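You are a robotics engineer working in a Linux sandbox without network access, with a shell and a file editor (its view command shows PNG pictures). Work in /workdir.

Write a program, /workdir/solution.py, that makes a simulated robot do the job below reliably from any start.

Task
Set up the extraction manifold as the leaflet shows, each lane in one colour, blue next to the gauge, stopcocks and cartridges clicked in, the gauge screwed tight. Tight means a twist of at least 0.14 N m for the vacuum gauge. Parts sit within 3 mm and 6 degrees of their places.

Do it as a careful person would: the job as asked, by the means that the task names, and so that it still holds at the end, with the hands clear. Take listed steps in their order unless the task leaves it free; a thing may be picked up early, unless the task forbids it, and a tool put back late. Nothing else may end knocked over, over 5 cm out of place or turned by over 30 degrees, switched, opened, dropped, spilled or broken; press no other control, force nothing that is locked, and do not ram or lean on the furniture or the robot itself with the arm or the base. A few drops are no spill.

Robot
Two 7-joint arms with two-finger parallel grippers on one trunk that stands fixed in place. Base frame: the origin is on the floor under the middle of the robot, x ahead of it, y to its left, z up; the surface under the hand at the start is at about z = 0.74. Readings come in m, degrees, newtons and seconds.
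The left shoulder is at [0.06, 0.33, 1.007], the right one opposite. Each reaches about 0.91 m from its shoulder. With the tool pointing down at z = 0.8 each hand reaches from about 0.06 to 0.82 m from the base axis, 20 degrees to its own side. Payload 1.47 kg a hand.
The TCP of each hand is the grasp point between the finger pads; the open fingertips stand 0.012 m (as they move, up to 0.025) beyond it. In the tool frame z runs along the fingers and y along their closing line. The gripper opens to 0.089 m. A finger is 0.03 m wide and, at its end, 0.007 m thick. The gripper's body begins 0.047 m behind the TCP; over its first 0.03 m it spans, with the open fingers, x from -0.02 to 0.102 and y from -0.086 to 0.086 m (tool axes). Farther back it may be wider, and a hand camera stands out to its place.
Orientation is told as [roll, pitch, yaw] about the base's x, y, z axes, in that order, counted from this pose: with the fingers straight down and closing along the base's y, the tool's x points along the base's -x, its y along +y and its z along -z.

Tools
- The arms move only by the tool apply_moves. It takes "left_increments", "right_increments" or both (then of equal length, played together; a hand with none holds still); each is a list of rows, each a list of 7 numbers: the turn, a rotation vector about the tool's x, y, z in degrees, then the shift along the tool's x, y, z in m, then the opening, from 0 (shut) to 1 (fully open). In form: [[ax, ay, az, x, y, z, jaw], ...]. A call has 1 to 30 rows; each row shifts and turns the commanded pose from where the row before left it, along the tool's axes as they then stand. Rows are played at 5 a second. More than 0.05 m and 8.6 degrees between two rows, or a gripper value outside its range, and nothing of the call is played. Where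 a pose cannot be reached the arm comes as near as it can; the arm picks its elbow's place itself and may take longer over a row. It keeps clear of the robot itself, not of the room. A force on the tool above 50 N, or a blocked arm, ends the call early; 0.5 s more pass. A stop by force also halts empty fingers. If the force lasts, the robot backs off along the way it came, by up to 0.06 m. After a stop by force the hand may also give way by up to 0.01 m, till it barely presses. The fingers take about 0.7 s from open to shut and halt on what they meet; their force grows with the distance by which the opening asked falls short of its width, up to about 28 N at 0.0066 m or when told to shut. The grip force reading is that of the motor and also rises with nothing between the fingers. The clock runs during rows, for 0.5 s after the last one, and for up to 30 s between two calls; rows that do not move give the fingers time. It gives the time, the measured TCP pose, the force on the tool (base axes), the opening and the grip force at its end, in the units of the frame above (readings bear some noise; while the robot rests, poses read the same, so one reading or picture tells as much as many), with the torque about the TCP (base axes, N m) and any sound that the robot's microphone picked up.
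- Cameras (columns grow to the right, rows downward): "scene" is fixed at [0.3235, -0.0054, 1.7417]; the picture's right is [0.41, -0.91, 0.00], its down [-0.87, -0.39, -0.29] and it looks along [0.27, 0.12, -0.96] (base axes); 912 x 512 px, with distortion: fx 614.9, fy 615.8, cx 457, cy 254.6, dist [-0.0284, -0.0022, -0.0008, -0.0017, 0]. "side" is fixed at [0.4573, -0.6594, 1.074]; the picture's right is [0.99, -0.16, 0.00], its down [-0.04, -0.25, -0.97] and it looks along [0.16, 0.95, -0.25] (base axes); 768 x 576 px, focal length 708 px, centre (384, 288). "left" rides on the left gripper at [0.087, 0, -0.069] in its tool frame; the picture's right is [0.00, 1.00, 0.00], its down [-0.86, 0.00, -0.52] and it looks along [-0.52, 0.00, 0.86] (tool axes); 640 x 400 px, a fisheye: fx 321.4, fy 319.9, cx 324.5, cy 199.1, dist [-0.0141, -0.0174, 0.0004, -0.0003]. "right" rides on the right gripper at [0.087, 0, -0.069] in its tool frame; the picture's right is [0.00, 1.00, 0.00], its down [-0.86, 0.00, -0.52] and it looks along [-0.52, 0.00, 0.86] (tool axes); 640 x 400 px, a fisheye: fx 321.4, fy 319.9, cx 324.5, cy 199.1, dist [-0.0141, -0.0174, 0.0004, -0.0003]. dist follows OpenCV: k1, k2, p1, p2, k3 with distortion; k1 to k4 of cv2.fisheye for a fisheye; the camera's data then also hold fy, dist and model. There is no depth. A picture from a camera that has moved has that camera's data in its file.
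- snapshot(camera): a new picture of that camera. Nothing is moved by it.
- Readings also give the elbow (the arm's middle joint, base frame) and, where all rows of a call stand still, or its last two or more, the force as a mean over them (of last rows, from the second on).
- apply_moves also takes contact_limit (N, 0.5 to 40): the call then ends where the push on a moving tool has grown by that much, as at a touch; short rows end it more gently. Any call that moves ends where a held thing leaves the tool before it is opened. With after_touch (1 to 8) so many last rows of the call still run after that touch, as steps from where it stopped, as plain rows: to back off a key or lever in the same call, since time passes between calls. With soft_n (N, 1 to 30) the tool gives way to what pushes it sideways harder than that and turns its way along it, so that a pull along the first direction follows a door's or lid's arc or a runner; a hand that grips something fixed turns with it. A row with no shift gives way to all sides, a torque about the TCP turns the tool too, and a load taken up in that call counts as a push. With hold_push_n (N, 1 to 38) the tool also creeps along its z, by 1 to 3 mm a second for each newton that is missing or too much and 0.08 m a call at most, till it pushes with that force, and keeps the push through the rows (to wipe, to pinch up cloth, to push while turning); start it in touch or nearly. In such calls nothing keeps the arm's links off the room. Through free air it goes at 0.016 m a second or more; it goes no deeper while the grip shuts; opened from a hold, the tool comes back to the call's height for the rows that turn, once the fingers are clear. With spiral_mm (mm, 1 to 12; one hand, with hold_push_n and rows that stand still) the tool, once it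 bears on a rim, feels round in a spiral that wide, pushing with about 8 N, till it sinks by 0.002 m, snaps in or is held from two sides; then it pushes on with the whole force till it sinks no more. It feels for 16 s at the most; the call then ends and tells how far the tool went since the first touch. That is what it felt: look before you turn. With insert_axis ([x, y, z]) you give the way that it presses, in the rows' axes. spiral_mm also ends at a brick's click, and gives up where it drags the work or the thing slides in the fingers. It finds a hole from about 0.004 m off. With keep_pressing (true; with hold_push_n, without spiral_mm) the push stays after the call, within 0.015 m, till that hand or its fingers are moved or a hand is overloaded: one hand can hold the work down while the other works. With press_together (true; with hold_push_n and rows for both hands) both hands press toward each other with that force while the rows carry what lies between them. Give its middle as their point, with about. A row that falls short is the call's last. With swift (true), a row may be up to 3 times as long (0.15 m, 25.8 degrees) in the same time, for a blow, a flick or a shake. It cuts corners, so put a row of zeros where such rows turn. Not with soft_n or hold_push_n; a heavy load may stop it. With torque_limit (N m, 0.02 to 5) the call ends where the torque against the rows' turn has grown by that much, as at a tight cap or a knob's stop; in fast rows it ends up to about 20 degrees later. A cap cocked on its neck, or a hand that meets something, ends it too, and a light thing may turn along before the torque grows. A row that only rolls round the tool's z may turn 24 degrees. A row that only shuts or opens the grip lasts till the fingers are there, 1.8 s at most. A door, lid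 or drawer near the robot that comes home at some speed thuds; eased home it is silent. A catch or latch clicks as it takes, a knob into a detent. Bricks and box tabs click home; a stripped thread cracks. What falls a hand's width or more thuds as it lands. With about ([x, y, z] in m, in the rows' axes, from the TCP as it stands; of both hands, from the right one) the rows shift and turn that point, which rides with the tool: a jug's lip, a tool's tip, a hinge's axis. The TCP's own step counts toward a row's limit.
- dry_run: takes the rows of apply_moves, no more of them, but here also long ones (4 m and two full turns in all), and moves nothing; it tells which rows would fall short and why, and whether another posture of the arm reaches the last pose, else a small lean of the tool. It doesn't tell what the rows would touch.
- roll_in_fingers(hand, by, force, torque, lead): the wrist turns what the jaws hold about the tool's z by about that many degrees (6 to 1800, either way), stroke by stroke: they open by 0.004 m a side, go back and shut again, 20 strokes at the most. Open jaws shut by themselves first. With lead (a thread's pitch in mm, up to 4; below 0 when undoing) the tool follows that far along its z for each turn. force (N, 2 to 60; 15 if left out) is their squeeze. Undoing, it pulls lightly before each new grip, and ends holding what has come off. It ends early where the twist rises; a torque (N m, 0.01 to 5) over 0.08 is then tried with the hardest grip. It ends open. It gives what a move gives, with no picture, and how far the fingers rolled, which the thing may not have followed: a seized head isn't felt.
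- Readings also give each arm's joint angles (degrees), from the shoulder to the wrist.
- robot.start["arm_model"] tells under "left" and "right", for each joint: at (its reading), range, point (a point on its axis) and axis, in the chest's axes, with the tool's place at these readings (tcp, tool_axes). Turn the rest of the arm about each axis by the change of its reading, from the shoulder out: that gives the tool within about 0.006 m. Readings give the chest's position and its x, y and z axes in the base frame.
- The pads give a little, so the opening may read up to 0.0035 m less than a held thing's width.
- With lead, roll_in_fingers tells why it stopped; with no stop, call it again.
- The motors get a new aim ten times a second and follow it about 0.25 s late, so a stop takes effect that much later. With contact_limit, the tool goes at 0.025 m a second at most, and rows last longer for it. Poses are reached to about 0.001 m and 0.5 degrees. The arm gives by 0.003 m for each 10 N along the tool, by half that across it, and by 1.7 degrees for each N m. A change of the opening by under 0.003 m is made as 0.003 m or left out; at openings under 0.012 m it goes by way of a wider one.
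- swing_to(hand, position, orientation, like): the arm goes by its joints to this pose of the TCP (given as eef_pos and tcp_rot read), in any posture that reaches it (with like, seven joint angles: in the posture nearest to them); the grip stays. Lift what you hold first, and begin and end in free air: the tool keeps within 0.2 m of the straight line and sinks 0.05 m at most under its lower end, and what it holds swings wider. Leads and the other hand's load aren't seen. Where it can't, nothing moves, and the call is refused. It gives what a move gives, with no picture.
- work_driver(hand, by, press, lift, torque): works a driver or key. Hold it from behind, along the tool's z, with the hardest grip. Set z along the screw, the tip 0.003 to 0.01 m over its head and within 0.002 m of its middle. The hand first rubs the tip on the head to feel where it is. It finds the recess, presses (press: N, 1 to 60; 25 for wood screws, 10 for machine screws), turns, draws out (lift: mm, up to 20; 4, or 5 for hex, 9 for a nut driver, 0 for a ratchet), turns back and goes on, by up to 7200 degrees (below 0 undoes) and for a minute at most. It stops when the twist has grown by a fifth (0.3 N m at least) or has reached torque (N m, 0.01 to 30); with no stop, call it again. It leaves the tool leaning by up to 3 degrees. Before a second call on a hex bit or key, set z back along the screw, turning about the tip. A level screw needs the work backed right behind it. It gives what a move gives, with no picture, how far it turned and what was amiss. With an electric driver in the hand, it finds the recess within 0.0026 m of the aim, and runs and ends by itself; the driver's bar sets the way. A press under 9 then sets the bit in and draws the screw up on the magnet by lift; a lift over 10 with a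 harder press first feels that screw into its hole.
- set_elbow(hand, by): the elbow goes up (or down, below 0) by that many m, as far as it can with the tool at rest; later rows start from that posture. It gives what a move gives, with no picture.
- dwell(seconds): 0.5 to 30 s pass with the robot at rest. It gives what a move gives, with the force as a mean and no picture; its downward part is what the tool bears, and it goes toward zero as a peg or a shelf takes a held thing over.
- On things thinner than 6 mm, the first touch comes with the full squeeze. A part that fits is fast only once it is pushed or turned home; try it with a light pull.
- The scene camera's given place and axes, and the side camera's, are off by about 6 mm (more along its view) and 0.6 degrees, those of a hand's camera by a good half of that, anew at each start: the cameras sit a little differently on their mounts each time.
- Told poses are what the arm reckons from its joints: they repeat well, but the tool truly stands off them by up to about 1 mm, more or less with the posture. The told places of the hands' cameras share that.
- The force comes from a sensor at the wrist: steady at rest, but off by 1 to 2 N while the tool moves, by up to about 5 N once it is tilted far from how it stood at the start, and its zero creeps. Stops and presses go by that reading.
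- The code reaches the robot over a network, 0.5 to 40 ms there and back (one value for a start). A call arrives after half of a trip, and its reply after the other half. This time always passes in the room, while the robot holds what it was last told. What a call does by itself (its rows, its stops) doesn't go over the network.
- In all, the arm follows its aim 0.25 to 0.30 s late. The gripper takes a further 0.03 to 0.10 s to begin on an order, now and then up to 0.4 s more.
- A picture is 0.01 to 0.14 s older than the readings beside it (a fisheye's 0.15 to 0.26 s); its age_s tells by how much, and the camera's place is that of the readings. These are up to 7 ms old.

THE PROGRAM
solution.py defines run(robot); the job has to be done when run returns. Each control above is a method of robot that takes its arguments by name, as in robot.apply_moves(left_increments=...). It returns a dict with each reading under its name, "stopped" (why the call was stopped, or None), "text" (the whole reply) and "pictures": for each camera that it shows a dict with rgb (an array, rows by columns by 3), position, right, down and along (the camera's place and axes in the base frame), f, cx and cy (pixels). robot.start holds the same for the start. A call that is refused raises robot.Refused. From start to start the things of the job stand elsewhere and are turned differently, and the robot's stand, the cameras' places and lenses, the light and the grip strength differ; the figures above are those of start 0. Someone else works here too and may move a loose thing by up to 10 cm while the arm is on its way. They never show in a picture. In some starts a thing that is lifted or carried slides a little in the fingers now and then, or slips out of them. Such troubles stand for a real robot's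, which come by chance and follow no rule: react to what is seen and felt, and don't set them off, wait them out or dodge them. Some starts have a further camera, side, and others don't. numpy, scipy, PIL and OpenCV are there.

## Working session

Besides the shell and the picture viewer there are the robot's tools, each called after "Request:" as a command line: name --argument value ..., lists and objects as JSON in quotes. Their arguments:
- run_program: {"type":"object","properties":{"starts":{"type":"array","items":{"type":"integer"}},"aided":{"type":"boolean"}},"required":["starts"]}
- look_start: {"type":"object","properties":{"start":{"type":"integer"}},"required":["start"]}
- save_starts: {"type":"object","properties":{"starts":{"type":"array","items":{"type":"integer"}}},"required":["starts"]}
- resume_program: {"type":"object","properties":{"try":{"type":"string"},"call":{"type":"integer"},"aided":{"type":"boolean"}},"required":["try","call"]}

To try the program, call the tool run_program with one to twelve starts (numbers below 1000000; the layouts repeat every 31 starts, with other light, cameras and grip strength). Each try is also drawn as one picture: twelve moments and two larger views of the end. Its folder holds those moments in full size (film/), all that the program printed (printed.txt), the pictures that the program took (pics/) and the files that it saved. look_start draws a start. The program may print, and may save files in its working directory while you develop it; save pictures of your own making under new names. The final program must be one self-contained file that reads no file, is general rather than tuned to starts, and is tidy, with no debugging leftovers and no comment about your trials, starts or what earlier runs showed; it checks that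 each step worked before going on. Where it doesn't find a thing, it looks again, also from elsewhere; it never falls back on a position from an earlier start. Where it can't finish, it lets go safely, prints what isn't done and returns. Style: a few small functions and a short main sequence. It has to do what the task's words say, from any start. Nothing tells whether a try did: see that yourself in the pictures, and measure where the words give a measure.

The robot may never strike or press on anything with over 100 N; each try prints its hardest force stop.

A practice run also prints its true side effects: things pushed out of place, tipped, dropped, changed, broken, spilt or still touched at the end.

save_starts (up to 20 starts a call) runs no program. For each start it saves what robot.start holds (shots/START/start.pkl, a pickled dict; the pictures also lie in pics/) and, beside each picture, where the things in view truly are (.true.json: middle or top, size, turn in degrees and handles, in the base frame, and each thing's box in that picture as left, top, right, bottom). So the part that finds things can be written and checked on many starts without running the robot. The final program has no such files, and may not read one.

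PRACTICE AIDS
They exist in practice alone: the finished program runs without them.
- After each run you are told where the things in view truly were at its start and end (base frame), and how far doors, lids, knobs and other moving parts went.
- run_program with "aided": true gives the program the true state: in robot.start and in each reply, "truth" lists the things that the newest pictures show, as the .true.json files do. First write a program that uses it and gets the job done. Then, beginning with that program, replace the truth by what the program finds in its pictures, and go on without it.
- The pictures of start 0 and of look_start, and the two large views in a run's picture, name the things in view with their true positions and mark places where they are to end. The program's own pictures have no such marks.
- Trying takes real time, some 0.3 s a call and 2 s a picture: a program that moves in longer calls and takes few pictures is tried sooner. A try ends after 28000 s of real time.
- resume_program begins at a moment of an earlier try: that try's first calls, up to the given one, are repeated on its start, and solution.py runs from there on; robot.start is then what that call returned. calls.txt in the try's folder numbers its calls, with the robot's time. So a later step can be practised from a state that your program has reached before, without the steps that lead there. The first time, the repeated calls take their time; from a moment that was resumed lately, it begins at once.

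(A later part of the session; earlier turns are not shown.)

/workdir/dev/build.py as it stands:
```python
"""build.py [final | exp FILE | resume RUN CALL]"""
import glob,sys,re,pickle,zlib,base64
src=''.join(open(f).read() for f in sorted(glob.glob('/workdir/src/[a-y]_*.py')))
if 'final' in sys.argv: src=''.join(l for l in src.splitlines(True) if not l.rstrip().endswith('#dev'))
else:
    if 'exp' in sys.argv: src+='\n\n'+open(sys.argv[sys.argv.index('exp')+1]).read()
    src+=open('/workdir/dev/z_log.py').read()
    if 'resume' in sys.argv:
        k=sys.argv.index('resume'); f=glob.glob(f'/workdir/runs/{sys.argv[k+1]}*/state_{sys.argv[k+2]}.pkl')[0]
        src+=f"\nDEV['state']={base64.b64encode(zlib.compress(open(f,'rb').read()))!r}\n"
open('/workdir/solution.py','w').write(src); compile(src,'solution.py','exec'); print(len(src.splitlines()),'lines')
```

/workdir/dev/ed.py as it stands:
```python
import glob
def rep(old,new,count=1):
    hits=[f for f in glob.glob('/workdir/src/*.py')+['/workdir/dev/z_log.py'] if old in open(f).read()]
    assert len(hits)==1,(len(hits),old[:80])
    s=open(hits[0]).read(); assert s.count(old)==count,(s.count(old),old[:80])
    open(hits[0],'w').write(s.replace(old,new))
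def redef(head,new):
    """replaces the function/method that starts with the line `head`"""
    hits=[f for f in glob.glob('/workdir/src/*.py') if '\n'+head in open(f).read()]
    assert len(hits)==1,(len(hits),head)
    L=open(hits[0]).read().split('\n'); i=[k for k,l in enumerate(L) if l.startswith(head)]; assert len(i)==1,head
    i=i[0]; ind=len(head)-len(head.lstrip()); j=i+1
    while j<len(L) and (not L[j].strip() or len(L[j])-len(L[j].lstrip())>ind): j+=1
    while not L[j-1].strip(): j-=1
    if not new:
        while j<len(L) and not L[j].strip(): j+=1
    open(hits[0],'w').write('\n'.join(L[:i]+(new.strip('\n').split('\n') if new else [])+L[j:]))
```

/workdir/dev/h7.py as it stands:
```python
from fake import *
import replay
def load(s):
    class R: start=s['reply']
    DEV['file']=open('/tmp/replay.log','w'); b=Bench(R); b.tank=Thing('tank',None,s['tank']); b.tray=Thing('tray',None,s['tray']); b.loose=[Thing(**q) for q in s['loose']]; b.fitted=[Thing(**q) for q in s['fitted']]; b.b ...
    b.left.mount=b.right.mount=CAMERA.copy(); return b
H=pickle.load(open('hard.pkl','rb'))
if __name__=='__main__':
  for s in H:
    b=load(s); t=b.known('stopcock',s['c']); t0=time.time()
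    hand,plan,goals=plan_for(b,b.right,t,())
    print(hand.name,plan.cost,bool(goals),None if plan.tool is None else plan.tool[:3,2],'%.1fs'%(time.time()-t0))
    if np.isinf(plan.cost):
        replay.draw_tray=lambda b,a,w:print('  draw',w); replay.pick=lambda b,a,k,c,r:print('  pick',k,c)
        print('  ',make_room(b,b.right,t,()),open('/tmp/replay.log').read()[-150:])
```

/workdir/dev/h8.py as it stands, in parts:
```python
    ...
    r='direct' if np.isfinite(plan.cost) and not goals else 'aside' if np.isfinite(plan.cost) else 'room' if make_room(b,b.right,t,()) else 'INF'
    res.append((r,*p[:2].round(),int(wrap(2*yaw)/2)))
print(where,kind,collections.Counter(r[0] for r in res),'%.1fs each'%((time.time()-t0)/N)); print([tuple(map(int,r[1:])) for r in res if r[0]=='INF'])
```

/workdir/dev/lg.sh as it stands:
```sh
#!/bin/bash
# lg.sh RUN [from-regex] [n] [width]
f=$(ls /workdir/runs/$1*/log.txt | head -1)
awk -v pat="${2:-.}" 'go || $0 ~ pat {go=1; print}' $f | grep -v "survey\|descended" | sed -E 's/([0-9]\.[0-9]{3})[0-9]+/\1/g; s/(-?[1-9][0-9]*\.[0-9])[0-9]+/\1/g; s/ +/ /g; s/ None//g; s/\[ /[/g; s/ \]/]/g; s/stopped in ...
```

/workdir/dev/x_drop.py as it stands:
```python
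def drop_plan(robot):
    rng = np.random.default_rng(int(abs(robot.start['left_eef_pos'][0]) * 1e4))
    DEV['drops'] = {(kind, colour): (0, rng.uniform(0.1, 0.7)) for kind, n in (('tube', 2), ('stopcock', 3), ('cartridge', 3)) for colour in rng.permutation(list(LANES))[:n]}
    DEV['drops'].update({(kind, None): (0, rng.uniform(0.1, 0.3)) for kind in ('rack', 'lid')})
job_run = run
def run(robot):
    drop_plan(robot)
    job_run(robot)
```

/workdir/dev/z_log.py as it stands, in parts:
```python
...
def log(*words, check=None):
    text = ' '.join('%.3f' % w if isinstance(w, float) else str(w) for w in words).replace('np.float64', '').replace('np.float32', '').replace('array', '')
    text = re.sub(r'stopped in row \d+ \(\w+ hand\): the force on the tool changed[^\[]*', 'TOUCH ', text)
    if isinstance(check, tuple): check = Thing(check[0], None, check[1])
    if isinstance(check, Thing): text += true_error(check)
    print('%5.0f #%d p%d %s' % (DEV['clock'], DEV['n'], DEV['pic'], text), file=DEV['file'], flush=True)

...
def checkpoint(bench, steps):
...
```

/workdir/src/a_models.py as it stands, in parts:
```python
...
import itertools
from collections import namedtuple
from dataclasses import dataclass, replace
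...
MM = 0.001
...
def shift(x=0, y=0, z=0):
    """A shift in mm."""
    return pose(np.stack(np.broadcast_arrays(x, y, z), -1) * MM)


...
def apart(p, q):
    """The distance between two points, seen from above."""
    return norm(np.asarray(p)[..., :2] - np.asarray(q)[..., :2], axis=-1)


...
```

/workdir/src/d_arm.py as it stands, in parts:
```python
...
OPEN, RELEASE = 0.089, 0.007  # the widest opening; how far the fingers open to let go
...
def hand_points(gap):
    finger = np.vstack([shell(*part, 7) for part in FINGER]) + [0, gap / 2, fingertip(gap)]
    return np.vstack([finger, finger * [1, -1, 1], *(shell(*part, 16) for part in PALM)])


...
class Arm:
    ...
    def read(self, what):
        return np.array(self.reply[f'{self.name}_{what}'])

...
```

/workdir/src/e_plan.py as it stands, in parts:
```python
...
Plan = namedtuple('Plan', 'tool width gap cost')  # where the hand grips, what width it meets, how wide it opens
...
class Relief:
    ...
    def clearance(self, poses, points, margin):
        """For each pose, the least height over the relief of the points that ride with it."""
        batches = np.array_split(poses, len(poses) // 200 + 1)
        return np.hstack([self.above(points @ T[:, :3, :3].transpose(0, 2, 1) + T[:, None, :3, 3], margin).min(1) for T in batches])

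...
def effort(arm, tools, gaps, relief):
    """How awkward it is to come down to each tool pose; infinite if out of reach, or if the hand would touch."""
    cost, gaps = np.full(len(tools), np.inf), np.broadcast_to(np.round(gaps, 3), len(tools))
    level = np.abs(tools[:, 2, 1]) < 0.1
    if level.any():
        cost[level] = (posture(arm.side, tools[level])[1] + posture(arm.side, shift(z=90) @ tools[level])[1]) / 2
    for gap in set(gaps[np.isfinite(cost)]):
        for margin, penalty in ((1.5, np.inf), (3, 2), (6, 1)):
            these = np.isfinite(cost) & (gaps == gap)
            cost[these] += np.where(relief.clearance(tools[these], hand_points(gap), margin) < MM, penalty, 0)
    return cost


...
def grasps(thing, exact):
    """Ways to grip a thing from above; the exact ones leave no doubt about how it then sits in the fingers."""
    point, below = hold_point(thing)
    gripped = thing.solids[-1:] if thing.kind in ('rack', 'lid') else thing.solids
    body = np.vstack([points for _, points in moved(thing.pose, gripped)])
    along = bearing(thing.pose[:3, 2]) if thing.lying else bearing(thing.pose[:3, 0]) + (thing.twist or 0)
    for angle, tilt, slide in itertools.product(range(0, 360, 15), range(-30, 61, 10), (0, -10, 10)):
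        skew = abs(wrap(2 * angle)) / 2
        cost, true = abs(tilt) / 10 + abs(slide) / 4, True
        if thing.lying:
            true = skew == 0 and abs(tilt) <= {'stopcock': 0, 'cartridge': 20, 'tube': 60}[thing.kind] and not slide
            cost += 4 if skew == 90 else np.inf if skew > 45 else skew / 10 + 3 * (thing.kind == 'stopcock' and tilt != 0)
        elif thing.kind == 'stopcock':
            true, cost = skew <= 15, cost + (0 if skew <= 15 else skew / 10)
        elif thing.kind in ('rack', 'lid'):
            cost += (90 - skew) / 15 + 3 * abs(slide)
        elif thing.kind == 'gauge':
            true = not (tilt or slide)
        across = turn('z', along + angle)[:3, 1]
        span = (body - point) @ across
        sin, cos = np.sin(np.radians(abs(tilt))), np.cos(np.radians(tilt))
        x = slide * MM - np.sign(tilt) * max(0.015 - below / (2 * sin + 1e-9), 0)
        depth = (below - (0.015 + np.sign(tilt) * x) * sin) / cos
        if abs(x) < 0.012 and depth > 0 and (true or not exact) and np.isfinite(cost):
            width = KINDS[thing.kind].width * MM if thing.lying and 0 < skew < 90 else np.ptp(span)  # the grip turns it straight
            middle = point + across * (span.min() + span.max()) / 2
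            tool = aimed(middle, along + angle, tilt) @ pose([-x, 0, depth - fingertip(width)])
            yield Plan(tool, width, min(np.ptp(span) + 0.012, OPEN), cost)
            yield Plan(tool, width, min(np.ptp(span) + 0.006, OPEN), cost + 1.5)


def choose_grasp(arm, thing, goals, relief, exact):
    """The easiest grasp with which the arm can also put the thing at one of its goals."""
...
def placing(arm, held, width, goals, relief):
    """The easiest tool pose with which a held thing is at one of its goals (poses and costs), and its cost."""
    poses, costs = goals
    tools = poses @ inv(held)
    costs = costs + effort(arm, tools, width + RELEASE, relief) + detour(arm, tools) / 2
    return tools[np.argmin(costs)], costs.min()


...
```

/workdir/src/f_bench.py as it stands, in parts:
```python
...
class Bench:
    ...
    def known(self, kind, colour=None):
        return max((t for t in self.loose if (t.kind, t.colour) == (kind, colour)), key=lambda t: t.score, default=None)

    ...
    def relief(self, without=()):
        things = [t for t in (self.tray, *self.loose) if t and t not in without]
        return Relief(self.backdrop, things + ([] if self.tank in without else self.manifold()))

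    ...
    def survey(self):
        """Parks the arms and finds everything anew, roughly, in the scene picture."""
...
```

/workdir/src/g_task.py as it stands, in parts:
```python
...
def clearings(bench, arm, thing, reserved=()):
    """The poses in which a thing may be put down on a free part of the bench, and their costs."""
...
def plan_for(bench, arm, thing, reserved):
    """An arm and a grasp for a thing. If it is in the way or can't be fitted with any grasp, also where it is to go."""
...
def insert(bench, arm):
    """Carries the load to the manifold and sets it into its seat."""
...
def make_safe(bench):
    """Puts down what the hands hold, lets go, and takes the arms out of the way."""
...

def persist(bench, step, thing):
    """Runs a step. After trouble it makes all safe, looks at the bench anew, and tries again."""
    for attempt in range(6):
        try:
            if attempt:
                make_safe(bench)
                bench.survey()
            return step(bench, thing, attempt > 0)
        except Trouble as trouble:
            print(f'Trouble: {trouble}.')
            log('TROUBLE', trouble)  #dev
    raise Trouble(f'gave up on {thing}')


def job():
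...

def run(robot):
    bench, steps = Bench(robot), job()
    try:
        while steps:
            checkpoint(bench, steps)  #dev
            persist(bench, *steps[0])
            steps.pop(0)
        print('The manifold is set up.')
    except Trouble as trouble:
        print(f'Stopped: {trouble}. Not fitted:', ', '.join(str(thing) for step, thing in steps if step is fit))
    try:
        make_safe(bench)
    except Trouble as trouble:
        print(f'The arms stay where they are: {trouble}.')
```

```bash
cd /workdir/dev && python3 - <<'E'
from ed import *
rep("range(-30, 61, 10), (0, -10, 10)):","range(-30, 61, 10), (0, -5, 5, -10, 10)):")
rep("cost += 4 if skew == 90 else np.inf if skew > 45 else skew / 10 + 3 * (thing.kind == 'stopcock' and tilt != 0)",
    "cost += 4 if skew == 90 else skew / 10 + 10 * (skew > 45) + 3 * (thing.kind == 'stopcock' and tilt != 0)")
E
python3 h7.py; (python3 h8.py tank stopcock 60; python3 h8.py tank cartridge 40;  python3 h8.py tank tube 40) > /tmp/o1 & (python3 h8.py tray stopcock 60; python3 h8.py tray cartridge 40; python3 h8.py tray tube 40) > /tmp/o2; wait; cat /tmp/o1 /tmp/o2
```

```text
right inf False None 0.5s
   False     0 #0 p0 make room the green stopcock inf inf None 5

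right inf False None 0.4s
   False     0 #0 p0 make room the green stopcock inf inf None 5

right inf False None 0.5s
   False     0 #0 p0 make room the green stopcock inf inf None 17

right 36.99803505343866 True [-0.172  0.023 -0.985] 0.5s
tank stopcock Counter({'aside': 49, 'INF': 8, 'direct': 3}) 1.6s each
[(-104, 57, -76), (-121, 37, 5), (-48, 62, -42), (168, 15, -64), (155, 31, -63), (-72, 62, 23), (-80, 60, -64), (125, 47, -40)]
tank cartridge Counter({'direct': 20, 'aside': 18, 'INF': 1, 'room': 1}) 0.7s each
[(-3, 56, 3)]
tank tube Counter({'aside': 26, 'direct': 13, 'INF': 1}) 0.8s each
[(110, -15, 84)]
tray stopcock Counter({'direct': 38, 'aside': 19, 'INF': 3}) 1.1s each
[(9, -20, -27), (-73, -10, -32), (17, -31, 9)]
tray cartridge Counter({'direct': 26, 'aside': 13, 'INF': 1}) 0.8s each
[(-31, 7, -64)]
tray tube Counter({'aside': 31, 'direct': 9}) 0.6s each
[]
```

```bash
cd /workdir/dev && cat >> h8.py <<'E'
E
sed -i "s/^    res.append((r,/    if r=='INF':\n        tools,widths,gaps,costs=map(np.array,zip(*grasps(t,False))); rel=b.relief([t]); cl=[np.array([rel.clearance(tools[k:k+1],hand_points(round(gaps[k],3)),m)[0] for k in range(len(tools))])>MM*(m>0) for m in (0,1.5)]; re=np.minimum(*[posture(sd,tools)[1]+posture(sd,shift(z=90)@tools)[1] for sd in (-1,1)])<99; print(p.round(),t.middle.round(2),'free',[c.sum() for c in cl],'reach',[(c\&re).sum() for c in cl])\n    res.append((r,/" h8.py; python3 h8.py tank stopcock 60 & python3 h8.py tray stopcock 60; wait
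```

```text
[  9. -20.   0.] [ 0.57 -0.07  0.77] free [np.int64(18), np.int64(4)] reach [np.int64(18), np.int64(4)]
[-73. -10.   0.] [ 0.66 -0.08  0.77] free [np.int64(202), np.int64(135)] reach [np.int64(170), np.int64(111)]
[ 17. -31.   0.] [ 0.64 -0.12  0.77] free [np.int64(0), np.int64(0)] reach [np.int64(0), np.int64(0)]
tray stopcock Counter({'direct': 38, 'aside': 19, 'INF': 3}) 1.1s each
[(9, -20, -27), (-73, -10, -32), (17, -31, 9)]
[-104.   57.    0.] [0.49 0.1  0.75] free [np.int64(15), np.int64(2)] reach [np.int64(15), np.int64(2)]
[-121.   37.    0.] [ 0.36 -0.12  0.75] free [np.int64(22), np.int64(2)] reach [np.int64(21), np.int64(2)]
[-48.  62.   0.] [0.49 0.11 0.75] free [np.int64(6), np.int64(0)] reach [np.int64(6), np.int64(0)]
[168.  15.   0.] [0.31 0.17 0.75] free [np.int64(8), np.int64(6)] reach [np.int64(0), np.int64(0)]
[155.  31.   0.] [ 0.43 -0.16  0.75] free [np.int64(0), np.int64(0)] reach [np.int64(0), np.int64(0)]
[-72.  62.   0.] [0.5  0.13 0.75] free [np.int64(10), np.int64(0)] reach [np.int64(10), np.int64(0)]
[-80.  60.   0.] [0.49 0.07 0.75] free [np.int64(4), np.int64(0)] reach [np.int64(4), np.int64(0)]
[125.  47.   0.] [ 0.45 -0.13  0.75] free [np.int64(0), np.int64(0)] reach [np.int64(0), np.int64(0)]
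tank stopcock Counter({'aside': 49, 'INF': 8, 'direct': 3}) 1.5s each
[(-104, 57, -76), (-121, 37, 5), (-48, 62, -42), (168, 15, -64), (155, 31, -63), (-72, 62, 23), (-80, 60, -64), (125, 47, -40)]
```

```bash
cd /workdir/dev && python3 - <<'E'
s=open('h8.py').read()
s=s.replace("    res.append((r,","""        if 'dbg' in sys.argv:
            e=effort(b.right,tools,gaps,rel); ok=np.flatnonzero(np.isfinite(e)); cl=[all(rel.clearance(tools[k:k + 1], hand_points(g), 0) > 0 for g in np.arange(widths[k], gaps[k], 0.008).round(3)) for k in ok]
            goals=clearings(b,b.right,t); print('   finite',len(ok),'closing ok',sum(cl),'goal',np.min(goals[1]),goals[0][0][:3,3],[placing(b.right,inv(tools[k])@t.pose,widths[k],goals,rel)[1] for k in ok[cl][:3]] if len(ok) else '')
    res.append((r,""")
open('h8.py','w').write(s)
E
python3 h8.py tank stopcock 60 dbg & python3 h8.py tray stopcock 60 dbg; wait
```

```text
[  9. -20.   0.] [ 0.57 -0.07  0.77] free [np.int64(18), np.int64(4)] reach [np.int64(18), np.int64(4)]
   finite 4 closing ok 0 goal 0.0 [0.583 0.045 0.746] []
[-73. -10.   0.] [ 0.66 -0.08  0.77] free [np.int64(202), np.int64(135)] reach [np.int64(170), np.int64(111)]
   finite 111 closing ok 0 goal 0.0 [0.583 0.045 0.746] []
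[ 17. -31.   0.] [ 0.64 -0.12  0.77] free [np.int64(0), np.int64(0)] reach [np.int64(0), np.int64(0)]
   finite 0 closing ok 0 goal 0.0 [0.583 0.    0.746] 
tray stopcock Counter({'direct': 38, 'aside': 19, 'INF': 3}) 1.1s each
[(9, -20, -27), (-73, -10, -32), (17, -31, 9)]
[-104.   57.    0.] [0.49 0.1  0.75] free [np.int64(15), np.int64(2)] reach [np.int64(15), np.int64(2)]
   finite 1 closing ok 0 goal 0.0 [0.583 0.03  0.746] []
[-121.   37.    0.] [ 0.36 -0.12  0.75] free [np.int64(22), np.int64(2)] reach [np.int64(21), np.int64(2)]
   finite 2 closing ok 0 goal 0.0 [0.538 0.    0.746] []
[-48.  62.   0.] [0.49 0.11 0.75] free [np.int64(6), np.int64(0)] reach [np.int64(6), np.int64(0)]
   finite 0 closing ok 0 goal 0.0 [0.583 0.045 0.746] 
[168.  15.   0.] [0.31 0.17 0.75] free [np.int64(8), np.int64(6)] reach [np.int64(0), np.int64(0)]
   finite 0 closing ok 0 goal 0.0 [0.508 0.09  0.746] 
[155.  31.   0.] [ 0.43 -0.16  0.75] free [np.int64(0), np.int64(0)] reach [np.int64(0), np.int64(0)]
   finite 0 closing ok 0 goal 0.0 [0.583 0.03  0.746] 
[-72.  62.   0.] [0.5  0.13 0.75] free [np.int64(10), np.int64(0)] reach [np.int64(10), np.int64(0)]
   finite 0 closing ok 0 goal 0.0 [0.583 0.045 0.746] 
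[-80.  60.   0.] [0.49 0.07 0.75] free [np.int64(4), np.int64(0)] reach [np.int64(4), np.int64(0)]
   finite 0 closing ok 0 goal 0.0 [0.583 0.03  0.746] 
[125.  47.   0.] [ 0.45 -0.13  0.75] free [np.int64(0), np.int64(0)] reach [np.int64(0), np.int64(0)]
   finite 0 closing ok 0 goal 0.0 [0.583 0.03  0.746] 
tank stopcock Counter({'aside': 49, 'INF': 8, 'direct': 3}) 1.7s each
[(-104, 57, -76), (-121, 37, 5), (-48, 62, -42), (168, 15, -64), (155, 31, -63), (-72, 62, 23), (-80, 60, -64), (125, 47, -40)]
```

```bash
cd /workdir/dev && python3 - <<'E'
from ed import *
rep("((1.5, np.inf), (3, 2), (6, 1))","((0, np.inf), (1.5, 70), (3, 2), (6, 1))")
rep("""            yield Plan(tool, width, min(np.ptp(span) + 0.006, OPEN), cost + 1.5)
""","""            yield Plan(tool, width, min(np.ptp(span) + 0.006, OPEN), cost + 1.5)
            if thing.kind == 'stopcock' and not (thing.lying or exact or tilt):  # by its neck, over what lies beside it
                yield Plan(shift(z=8) @ tool, 0.011, 0.02, cost + 10)
""")
E
python3 h7.py; (python3 h8.py tank stopcock 60) > /tmp/o1 & (python3 h8.py tray stopcock 60) > /tmp/o2; wait; tail -n2 /tmp/o1 /tmp/o2
```

```text
right inf False None 0.5s
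   False     0 #0 p0 make room the green stopcock inf inf None 5

right inf False None 0.4s
   False     0 #0 p0 make room the green stopcock inf inf None 5

right inf False None 0.5s
   False     0 #0 p0 make room the green stopcock inf inf None 17

right 36.99803505343866 True [-0.172  0.023 -0.985] 0.5s
==> /tmp/o1 <==
tank stopcock Counter({'aside': 49, 'INF': 8, 'direct': 3}) 1.7s each
[(-104, 57, -76), (-121, 37, 5), (-48, 62, -42), (168, 15, -64), (155, 31, -63), (-72, 62, 23), (-80, 60, -64), (125, 47, -40)]

==> /tmp/o2 <==
tray stopcock Counter({'direct': 38, 'aside': 19, 'INF': 3}) 1.1s each
[(9, -20, -27), (-73, -10, -32), (17, -31, 9)]
```

```bash
cd /workdir/dev && cat > h9.py <<'E'
from h7 import *
for s,c in ((H[0],'blue'),(H[0],'green'),(H[2],'green')):
    b=load(s); t=b.known('stopcock',c); rel=b.relief([t])
    tools,widths,gaps,costs=map(np.array,zip(*grasps(t,False)))
    cl=np.array([rel.clearance(tools[k:k+1],hand_points(round(gaps[k],3)),0)[0] for k in range(len(tools))])
    e=effort(b.right,tools,gaps,rel); ok=np.flatnonzero(np.isfinite(e))
    cc=[min(rel.clearance(tools[k:k + 1], hand_points(g), 0)[0] for g in np.arange(widths[k], gaps[k], 0.008).round(3)) for k in ok]
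    print(c,t.lying,t.middle,len(tools),'best clearance',np.sort(cl)[-3:]/MM,len(ok),np.sort(cc)[-3:]/MM)
    print([(str(q),q.lying,((q.middle-t.middle)/MM).round()) for q in b.loose if apart(q.middle,t.middle)<0.06])
E
python3 h9.py
```

```text
blue False [ 0.543 -0.048  0.772] 1656 best clearance [13.921 15.9   15.9  ] 313 [8.    8.004 8.005]
[('the blue stopcock', np.False_, array([0., 0., 0.])), ('the green stopcock', np.True_, array([12.,  8., -4.])), ('the red stopcock', np.False_, array([46., -1.,  0.]))]
green True [ 0.555 -0.04   0.768] 960 best clearance [3.212 5.277 5.277] 94 [-11.608 -11.608 -11.608]
[('the blue stopcock', np.False_, array([-12.,  -8.,   4.])), ('the green stopcock', np.True_, array([0., 0., 0.])), ('the red cartridge', np.False_, array([ 34., -49.,  25.])), ('the red stopcock', np.False_, array([34., -9.,  4.]))]
green True [0.415 0.058 0.746] 1392 best clearance [0.569 0.569 0.569] 0 []
[('the green stopcock', np.True_, array([0., 0., 0.]))]
```

```bash
cd /workdir/dev && python3 - <<'E'
from ed import *
rep("((0, np.inf), (1.5, 70), (3, 2), (6, 1))","((1.5, np.inf), (3, 2), (6, 1))")
rep("itertools.product(range(0, 360, 15), range(-30, 61, 10), (0, -5, 5, -10, 10))","itertools.product(range(0, 360, 5), range(-40, 61, 5), (0, -2.5,2.5,-5, 5,7.5,-7.5, -10, 10))")
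E
python3 h7.py; (python3 h8.py tank stopcock 60) > /tmp/o1 ;  tail -n2 /tmp/o1
```

```text
right inf False None 3.6s
   False     0 #0 p0 make room the green stopcock inf inf None 5

right inf False None 3.2s
   False     0 #0 p0 make room the green stopcock inf inf None 5

right 51.15979931866161 True [-0.255 -0.045 -0.966] 4.2s
right 33.85169804833153 True [-0.257  0.034 -0.966] 4.2s
tank stopcock Counter({'aside': 54, 'direct': 3, 'INF': 3}) 7.6s each
[(168, 15, -64), (155, 31, -63), (125, 47, -40)]
```

```bash
cd /workdir/dev && cur="itertools.product(range(0, 360, 5), range(-40, 61, 5), (0, -2.5,2.5,-5, 5,7.5,-7.5, -10, 10))"; for v in "itertools.product(range(0, 360, 15), (-15, *range(-30, 61, 10)), (0, -5, 5, -10, 10))" "itertools.product(range(0, 360, 5), (-15, *range(-30, 61, 10)), (0, -5, 5, -10, 10))" "itertools.product(range(0, 360, 15), range(-30, 61, 5), (0, -3, 3, -6, 6, -10, 10))"; do python3 -c "
from ed import *
import sys
rep(sys.argv[1],sys.argv[2])" "$cur" "$v"; cur="$v"; echo "$v"; python3 h7.py | tail -2 & python3 h8.py tank stopcock 60 | tail -n2; wait; done
```

```text
itertools.product(range(0, 360, 15), (-15, *range(-30, 61, 10)), (0, -5, 5, -10, 10))
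right 51.60591064982075 True [-0.25  -0.067 -0.966] 0.4s
right 34.22667620942619 True [-0.257  0.034 -0.966] 0.4s
tank stopcock Counter({'aside': 54, 'direct': 3, 'INF': 3}) 0.9s each
[(168, 15, -64), (155, 31, -63), (125, 47, -40)]
itertools.product(range(0, 360, 5), (-15, *range(-30, 61, 10)), (0, -5, 5, -10, 10))
right 51.15979931866161 True [-0.255 -0.045 -0.966] 1.1s
right 34.22667620942619 True [-0.257  0.034 -0.966] 1.2s
tank stopcock Counter({'aside': 54, 'direct': 3, 'INF': 3}) 2.0s each
[(168, 15, -64), (155, 31, -63), (125, 47, -40)]
itertools.product(range(0, 360, 15), range(-30, 61, 5), (0, -3, 3, -6, 6, -10, 10))
right 51.60591064982075 True [-0.25  -0.067 -0.966] 1.0s
right 34.47668420368555 True [-0.257  0.034 -0.966] 0.9s
tank stopcock Counter({'aside': 53, 'INF': 4, 'direct': 3}) 2.1s each
[(168, 15, -64), (155, 31, -63), (125, 47, -40), (119, -48, 27)]
```

```bash
cd /workdir/dev && python3 - <<'E'
from ed import *
rep("itertools.product(range(0, 360, 15), range(-30, 61, 5), (0, -3, 3, -6, 6, -10, 10))","itertools.product(range(0, 360, 15), (-15, *range(-30, 61, 10)), (0, -5, 5, -10, 10))")
rep("""            if thing.kind == 'stopcock' and not (thing.lying or exact or tilt):  # by its neck, over what lies beside it
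""","""            if thing.kind == 'stopcock' and not (thing.lying or tilt):  # by its neck, over what lies beside it
""")
redef('def persist(','''
def work(bench, steps):
    """Runs the steps and strikes them off. After trouble it makes all safe, looks at the bench anew, and tries again."""
    failures, troubled = Counter(), False
    while steps:
        checkpoint(bench, steps)  #dev
        step, thing = steps[0]
        try:
            if troubled:
                make_safe(bench)
                bench.survey()
            step(bench, thing, failures[thing] > 0)
            troubled, _ = False, steps.pop(0)
        except Trouble as trouble:
            print(f'Trouble: {trouble}.')
            log('TROUBLE', trouble)  #dev
            troubled, failures[thing] = True, failures[thing] + 1
            if failures[thing] == 7:
                return
            if failures[thing] == 3 and step is fit:  # others of its kind may be in its way, so they go first
                steps.insert(sum(getattr(other, 'kind', None) == thing.kind for _, other in steps) - 1, steps.pop(0))
''')
redef('def run(','''
def run(robot):
    bench, steps = Bench(robot), job()
    work(bench, steps)
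    if steps:
        print('Gave up. Not fitted:', ', '.join(str(thing) for step, thing in steps if step is fit))
    else:
        print('The manifold is set up.')
    try:
        make_safe(bench)
    except Trouble as trouble:
        print(f'The arms stay where they are: {trouble}.')
''')
rep("from collections import namedtuple","from collections import Counter, namedtuple")
E
cat > h10.py <<'E'
from h7 import *
b=load(H[0]); t=b.known('stopcock','blue'); h,p,g=plan_for(b,b.right,t,()); print(h.name,p.cost,p.width,p.gap,bool(g))
b.loose.remove(t); t=b.known('stopcock','green'); h,p,g=plan_for(b,b.right,t,()); print(h.name,p.cost,p.width,p.gap,bool(g))
E
python3 h10.py
```

```text
right 5.894494690373757 0.012999631880547627 0.02499963188054763 False
right 4.352566006626067 0.019777299424028262 0.031777299424028266 False
```

```bash
cd /workdir/dev && python3 - <<'E'
from ed import *
rep("""            if thing.kind == 'stopcock' and not (thing.lying or tilt):  # by its neck, over what lies beside it
                yield Plan(shift(z=8) @ tool, 0.011, 0.02, cost + 10)
""","")
E
cd /workdir && python3 dev/build.py exp dev/x_drop.py; ls view pics | head -40; python3 - <<'E'
import cv2
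im=cv2.imread('/workdir/runs/030_start85/film/'+sorted(__import__('os').listdir('/workdir/runs/030_start85/film'))[1]); print(im.shape)
cv2.imwrite('/workdir/view/a.png',cv2.resize(im[30:220,320:560],None,fx=5,fy=5,interpolation=cv2.INTER_CUBIC))
E
```

```text
1672 lines
pics:

view:
a.png
b.png
sc0.png
sc1.png
sc2.png
sc3.png
(400, 640, 3)
```

View /workdir/view/a.png

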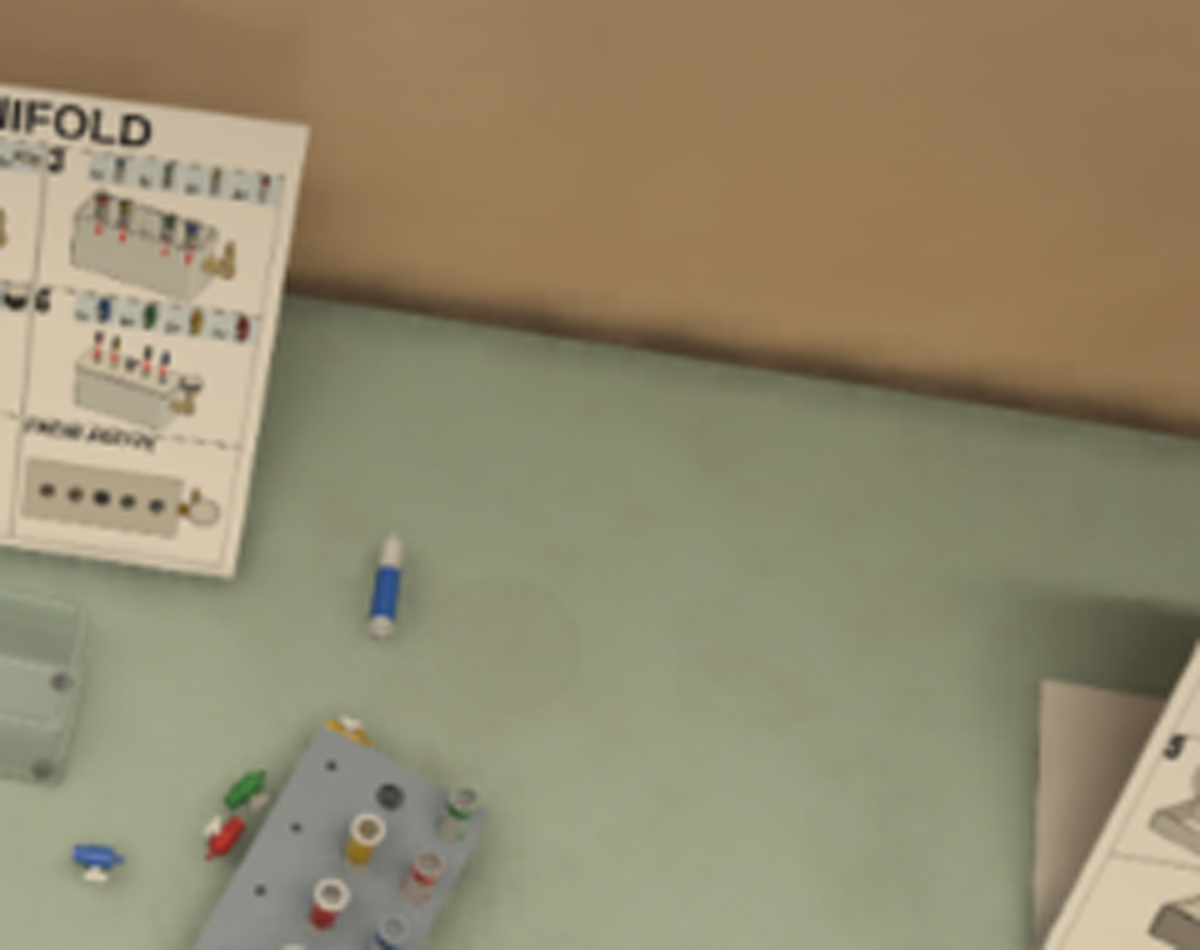

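Request:
run_program --starts '[76,79,80]' --aided true

```text
start 76: the program ran to its end; ended at 2483 s after 1515 calls; force stops 0; side effects: none; picture: runs/031_start76/film.png
truly, at the start (base frame, m): manifold tank middle [0.702, 0.141, 0.795], turned -109.0 degrees; tube rack middle [0.479, 0.218, 0.778], turned 151.0 degrees; manifold lid middle [0.644, 0.397, 0.768], turned 94.0 degrees; red collection tube middle [0.635, -0.129, 0.78], turned 89.0 degrees; yellow collection tube middle [0.543, -0.128, 0.78], turned 89.0 degrees; green collection tube middle [0.681, -0.13, 0.78], turned 89.0 degrees; blue collection tube middle [0.589, -0.129, 0.78], turned 89.0 degrees; red stopcock middle [0.587, -0.049, 0.77], turned -91.0 degrees; red cartridge middle [0.59, -0.089, 0.781], turned 89.0 degrees; yellow stopcock middle [0.679, -0.05, 0.77], turned -91.0 degrees; yellow cartridge middle [0.636, -0.089, 0.781], turned 89.0 degrees; green stopcock middle [0.633, -0.049, 0.77], turned -91.0 degrees; green cartridge middle [0.569, -0.229, 0.748], turned 167.0 degrees; blue stopcock middle [0.541, -0.048, 0.77], turned -91.0 degrees; blue cartridge middle [0.792, -0.213, 0.748], turned 37.0 degrees; vacuum gauge middle [0.494, -0.087, 0.78], turned -91.0 degrees
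truly, at the end (base frame, m): manifold tank middle [0.412, 0.058, 0.795], turned -109.0 degrees; tube rack middle [0.42, 0.078, 0.788], turned -109.0 degrees; manifold lid middle [0.42, 0.081, 0.848], turned -109.0 degrees; red collection tube middle [0.444, 0.148, 0.788], turned -42.0 degrees; yellow collection tube middle [0.431, 0.111, 0.788], turned 34.0 degrees; green collection tube middle [0.408, 0.045, 0.788], turned 69.0 degrees; blue collection tube middle [0.396, 0.01, 0.788], turned 55.0 degrees; red stopcock middle [0.441, 0.151, 0.867], turned -106.0 degrees; red cartridge middle [0.579, -0.101, 0.781], turned 88.0 degrees; yellow stopcock middle [0.48, 0.092, 0.755], turned -101.0 degrees; yellow cartridge middle [0.625, -0.102, 0.781], turned 88.0 degrees; green stopcock middle [0.405, 0.049, 0.867], turned -110.0 degrees; green cartridge middle [0.569, -0.229, 0.748], turned 167.0 degrees; blue stopcock middle [0.456, 0.007, 0.745], turned 56.0 degrees; blue cartridge middle [0.792, -0.213, 0.748], turned 37.0 degrees; vacuum gauge middle [0.375, -0.048, 0.858], turned -102.0 degrees
Trouble: the rack slipped out of the fingers.
Trouble: the yellow tube slipped out of the fingers.
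Trouble: the red tube slipped out of the fingers.
Trouble: the lid slipped out of the fingers.
Trouble: the green stopcock slipped out of the fingers.
Trouble: the green stopcock is not in its place.
Trouble: the yellow stopcock slipped out of the fingers.
Trouble: the yellow stopcock could not be picked up.
Trouble: the yellow stopcock could not be picked up.
Trouble: the blue stopcock slipped out of the fingers.
Trouble: the fingers met something on their way to the blue stopcock.
Trouble: the fingers missed the blue stopcock.
Trouble: the yellow stopcock could not be picked up.
Trouble: the yellow stopcock could not be picked up.
Trouble: the yellow stopcock could not be picked up.
Trouble: the yellow stopcock could not be picked up.
Gave up. Not fitted: the yellow stopcock, the blue stopcock, the blue cartridge, the green cartridge, the yellow cartridge, the red cartridge

start 79: the program ran to its end; ended at 1648 s after 905 calls; force stops 0; side effects: none; picture: runs/031_start79/film.png
truly, at the start (base frame, m): manifold tank middle [0.63, 0.149, 0.795], turned 102.0 degrees; tube rack middle [0.416, 0.143, 0.778], turned -104.0 degrees; manifold lid middle [0.602, 0.393, 0.768], turned 176.0 degrees; red collection tube middle [0.698, -0.191, 0.78], turned 83.0 degrees; yellow collection tube middle [0.606, -0.179, 0.78], turned 83.0 degrees; green collection tube middle [0.743, -0.197, 0.78], turned 83.0 degrees; blue collection tube middle [0.652, -0.185, 0.78], turned 83.0 degrees; red stopcock middle [0.642, -0.068, 0.745], turned -173.0 degrees; red cartridge middle [0.657, -0.145, 0.781], turned 83.0 degrees; yellow stopcock middle [0.781, -0.009, 0.745], turned -143.0 degrees; yellow cartridge middle [0.703, -0.151, 0.781],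 turned 83.0 degrees; green stopcock middle [0.717, -0.004, 0.745], turned 15.0 degrees; green cartridge middle [0.611, -0.14, 0.781], turned 83.0 degrees; blue stopcock middle [0.613, -0.099, 0.77], turned -97.0 degrees; blue cartridge middle [0.748, -0.157, 0.781], turned 83.0 degrees; vacuum gauge middle [0.562, -0.133, 0.78], turned -97.0 degrees
truly, at the end (base frame, m): manifold tank middle [0.36, 0.033, 0.795], turned 103.0 degrees; tube rack middle [0.364, 0.009, 0.788], turned 103.0 degrees; manifold lid middle [0.364, 0.011, 0.848], turned 103.0 degrees; red collection tube middle [0.38, -0.061, 0.788], turned -53.0 degrees; yellow collection tube middle [0.372, -0.025, 0.788], turned 81.0 degrees; green collection tube middle [0.355, 0.043, 0.788], turned 171.0 degrees; blue collection tube middle [0.347, 0.08, 0.788], turned 80.0 degrees; red stopcock middle [0.384, -0.059, 0.867], turned 102.0 degrees; red cartridge middle [0.38, -0.06, 0.91], turned 134.0 degrees; yellow stopcock middle [0.376, -0.022, 0.867], turned 101.0 degrees; yellow cartridge middle [0.372, -0.023, 0.91], turned -146.0 degrees; green stopcock middle [0.36, 0.046, 0.867], turned 105.0 degrees; green cartridge middle [0.356, 0.045, 0.91], turned -44.0 degrees; blue stopcock middle [0.352, 0.083, 0.867], turned 102.0 degrees; blue cartridge middle [0.348, 0.082, 0.91], turned 44.0 degrees; vacuum gauge middle [0.335, 0.143, 0.858], turned -136.0 degrees
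Trouble: the rack slipped out of the fingers.
Trouble: the green tube slipped out of the fingers.
Trouble: the red tube slipped out of the fingers.
Trouble: the lid slipped out of the fingers.
Trouble: the green stopcock slipped out of the fingers.
Trouble: the fingers met something on their way to the blue stopcock.
Trouble: the fingers met something on their way to the blue stopcock.
Trouble: the fingers met something on their way to the blue stopcock.
Trouble: the red stopcock slipped out of the fingers.
Trouble: the blue stopcock slipped out of the fingers.
Trouble: the right arm refused a move: it found no way there; nothing moved.
Trouble: the blue cartridge slipped out of the fingers.
Trouble: the green cartridge slipped out of the fingers.
Trouble: the red cartridge slipped out of the fingers.
The manifold is set up.

start 80: the program ran to its end; ended at 1717 s after 976 calls; force stops 0; side effects: none; picture: runs/031_start80/film.png
truly, at the start (base frame, m): manifold tank middle [0.698, 0.166, 0.795], turned -97.0 degrees; tube rack middle [0.45, 0.158, 0.778], turned 42.0 degrees; manifold lid middle [0.592, 0.412, 0.768], turned -40.0 degrees; red collection tube middle [0.661, -0.113, 0.78], turned 92.0 degrees; yellow collection tube middle [0.569, -0.116, 0.78], turned 92.0 degrees; green collection tube middle [0.707, -0.111, 0.78], turned 92.0 degrees; blue collection tube middle [0.615, -0.115, 0.78], turned 92.0 degrees; red stopcock middle [0.59, -0.22, 0.745], turned -109.0 degrees; red cartridge middle [0.614, -0.075, 0.781], turned 92.0 degrees; yellow stopcock middle [0.73, 0.004, 0.745], turned -23.0 degrees; yellow cartridge middle [0.728, -0.201, 0.748], turned 152.0 degrees; green stopcock middle [0.655, -0.033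, 0.77], turned -88.0 degrees; green cartridge middle [0.531, -0.218, 0.748], turned -17.0 degrees; blue stopcock middle [0.554, 0.013, 0.745], turned -49.0 degrees; blue cartridge middle [0.738, -0.051, 0.748], turned 96.0 degrees; vacuum gauge middle [0.518, -0.078, 0.78], turned -88.0 degrees
truly, at the end (base frame, m): manifold tank middle [0.417, -0.025, 0.795], turned -96.0 degrees; tube rack middle [0.421, -0.001, 0.788], turned -96.0 degrees; manifold lid middle [0.42, -0.001, 0.848], turned -96.0 degrees; red collection tube middle [0.428, 0.073, 0.788], turned -163.0 degrees; yellow collection tube middle [0.425, 0.034, 0.788], turned -118.0 degrees; green collection tube middle [0.417, -0.035, 0.788], turned -73.0 degrees; blue collection tube middle [0.413, -0.074, 0.788], turned 70.0 degrees; red stopcock middle [0.424, 0.072, 0.867], turned -95.0 degrees; red cartridge middle [0.427, 0.072, 0.91], turned 128.0 degrees; yellow stopcock middle [0.42, 0.034, 0.867], turned -93.0 degrees; yellow cartridge middle [0.423, 0.034, 0.91], turned -76.0 degrees; green stopcock middle [0.412, -0.036, 0.867], turned -96.0 degrees; green cartridge middle [0.417, -0.036, 0.91], turned -140.0 degrees; blue stopcock middle [0.408, -0.074, 0.867], turned -95.0 degrees; blue cartridge middle [0.412, -0.074, 0.91], turned 132.0 degrees; vacuum gauge middle [0.405, -0.137, 0.858], turned -92.0 degrees
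Trouble: the rack slipped out of the fingers.
Trouble: the green tube slipped out of the fingers.
Trouble: the yellow tube slipped out of the fingers.
Trouble: the fingers missed the lid.
Trouble: the lid slipped out of the fingers.
Trouble: the gauge is not in its place.
Trouble: the yellow stopcock slipped out of the fingers.
Trouble: the blue stopcock slipped out of the fingers.
Trouble: the blue stopcock slipped out of the fingers.
Trouble: the blue stopcock slipped out of the fingers.
Trouble: the red stopcock slipped out of the fingers.
Trouble: the fingers met something on their way to the red stopcock.
Trouble: the fingers met something on their way to the blue cartridge.
Trouble: the blue cartridge slipped out of the fingers.
Trouble: the left arm refused a move: it found no way there; nothing moved.
Trouble: the green cartridge slipped out of the fingers.
Trouble: the green cartridge is not in its place.
Trouble: the yellow cartridge slipped out of the fingers.
The manifold is set up.
```

```bash
cd /workdir; for r in 031_start76 031_start79 031_start80; do echo == $r; dev/lg.sh $r . 2000 190 | grep -B5 -A3 "TROUBLE.*\(not in its place\|refused\|missed lid\)"; done | cut -c1-190
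```

```text
== 031_start76
 713 #361 p61 inspect green stopcock 0.663 0.009 0.727 0.008 [1.2 0.897 0.] [err [-0.1 1.2 -1.] yaw -2.3]
 713 #361 p61 handle 270.0 273.1 240.1 [err [-0.2 1. -1.] yaw 0.9]
 719 #365 p61 turn 0 -3.1 0.013 [err [-0.2 1. -1.] yaw 0.9]
 723 #367 p61 press [0.408 0.048 0.89] [-5.1 -5. 17.4] heard: snap
 729 #372 p62 inspect green stopcock 0.514 0.007 0.671 0.007 [-0.062 1.5 0.] [err [-0.2 0.8 0.] yaw 0.7]
 729 #372 p62 TROUBLE green stopcock is not in its place
 729 #372 p62 ===== green stopcock
 742 #381 p64 inspect green stopcock 0.521 0.007 0.628 0.007 [1.6 0.213 0.] [err [0.1 1. 0.] yaw 0.5]
 745 #385 p65 inspect green stopcock 0.487 0.007 0.582 0.006 [0.157 0.268 0.] [err [0.3 1.3 0.] yaw 0.5]
== 031_start79
 1285 #642 p105 plan right 2.7 direct 0.032 [-0.4 0.9 -0.] [0. -0. -1.]
 1291 #645 p105 gripped blue stopcock 0.013 0.020 0.032
 1293 #646 p105 lifted 0.013 [err [-0.1 0.9 -0.4] tilt 89]
 1297 #649 p106 measure stopcock 1 1 1 [1.4 -1.6 -0.] [err [-0.3 2.1 -0.] yaw -0.8]
 1297 #650 p106 REFUSED swing_to it found no way there; nothing moved
 1297 #650 p106 TROUBLE right arm refused a move: it found no way there; nothing moved
 1297 #650 p106 ===== blue stopcock
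 1305 #654 p106 put down [-0.434 -0.349 0.006] [err [0.5 1. -0.2] tilt 89]
 1320 #664 p108 inspect blue stopcock 0.591 0.010 1.2 0.015 [1.3 2.0 0.] [err [-208.6 133.9 122.] yaw 12.4]
== 031_start80
 512 #262 p45 inspect red tube 0.581 0.101 0.445 0.065 [-0.332 -0.212 0.] [err [-0.1 -0.8 0.]]
 512 #262 p45 FITTED red tube [err [-0.1 -0.8 0.]]
 512 #262 p45 ===== lid
 521 #267 p46 hover lid 1.4 False (1.0, ([-2.1, 1.9, 0.]),) [err [0.4 0.3 0.] yaw 0.0]
 521 #267 p46 plan left 0.367 direct 0.034 [-0.6 -0.8 -0.] [0. 0. -1.]
 527 #270 p46 TROUBLE fingers missed lid
 527 #270 p46 ===== lid
 543 #279 p48 inspect lid 0.156 0.050 0 0 [-1.0 0.56 0.] [err [-125.4 -494.9 80.] yaw -61.2]
 548 #282 p49 hover lid 0.641 False (1.0, ([-3.0, 2.7, 0.]),) [err [-0.1 2.1 0.] yaw 0.3]
--
 682 #336 p56 text: ['fingers rolled: 720.0', 'strokes: 6']
 682 #336 p56 roll [0.404 -0.137 0.887]
 720 #337 p56 text: ['fingers rolled: 346.0', 'strokes: 5', 'stopped: twist at wrist rose to torque asked for']
 720 #337 p56 roll twist at wrist rose to torque asked for [0.404 -0.137 0.886]
 725 #341 p57 inspect gauge 0.389 0.062 0 0 [0.704 -0.556 0.] [err [-0. -0.2 2.]]
 725 #341 p57 TROUBLE gauge is not in its place
 725 #341 p57 ===== gauge
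 736 #348 p59 inspect gauge 0.414 0.066 0 0 [0.133 0.632 0.] [err [-0.6 0.4 2.]]
 754 #353 p59 text: ['fingers rolled: 1.0', 'strokes: 2', 'stopped: twist at wrist rose to torque asked for']
--
 1428 #762 p126 plan left 5.8 direct 0.031 [0.7 -0.6 0.3] [0.2 -0.2 -0.9]
 1435 #765 p126 gripped blue cartridge 0.014 0.019 0.031
 1437 #766 p126 lifted 0.014 [err [1.8 -0.3 -1.] tilt 89]
 1442 #769 p127 measure cartridge 4 4 4 [-1.2 2.1 -1.1] [err [0.7 0.8 -1.1] yaw -0.3]
 1444 #771 p127 REFUSED swing_to it found no way there; nothing moved
 1444 #771 p127 TROUBLE left arm refused a move: it found no way there; nothing moved
 1444 #771 p127 ===== green cartridge
 1453 #774 p127 put down [-0.798 0.058 1.0] [err [2.2 1. -1.6] tilt 89]
 1468 #784 p129 hover green cartridge 1.3 False ((0.786), ([1.5 , 1.9, -0.]),) [err [0.1 0.2 0.5] tilt 88]
--
 1515 #812 p134 measure cartridge 4 4 4 [0.597 -1.1 -0.718] [err [0.2 -0. -0.7] yaw 0.2]
 1522 #818 p134 lower [-0.41 -0.191 5.6] TOUCH [-1.7 -0.1 -1.3] [err [-0.3 -0.1 0.1] tilt 1]
 1524 #819 p134 lower [-0.51 -0.391 3.0] TOUCH [-1.5 0. -1.5] [err [-0.5 -0.4 0.6] tilt 1]
 1527 #820 p134 press [0.433 -0.043 0.918] [-2.3 -3.4 16.] heard: snap
 1534 #826 p135 inspect green cartridge 0.282 0.021 0.0 0.000 [-0.758 -1.5 0.] [err [-0.7 -1.5 1.5]]
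 1534 #826 p135 TROUBLE green cartridge is not in its place
 1534 #826 p135 ===== green cartridge
 1547 #835 p137 inspect green cartridge 0.544 0.151 0.319 0.040 [1.5 -0.989 0.] [err [1.4 -1.1 1.5]]
 1556 #840 p137 press [0.42 -0.035 0.955] [0.1 -0.5 14.7] heard: snap
```

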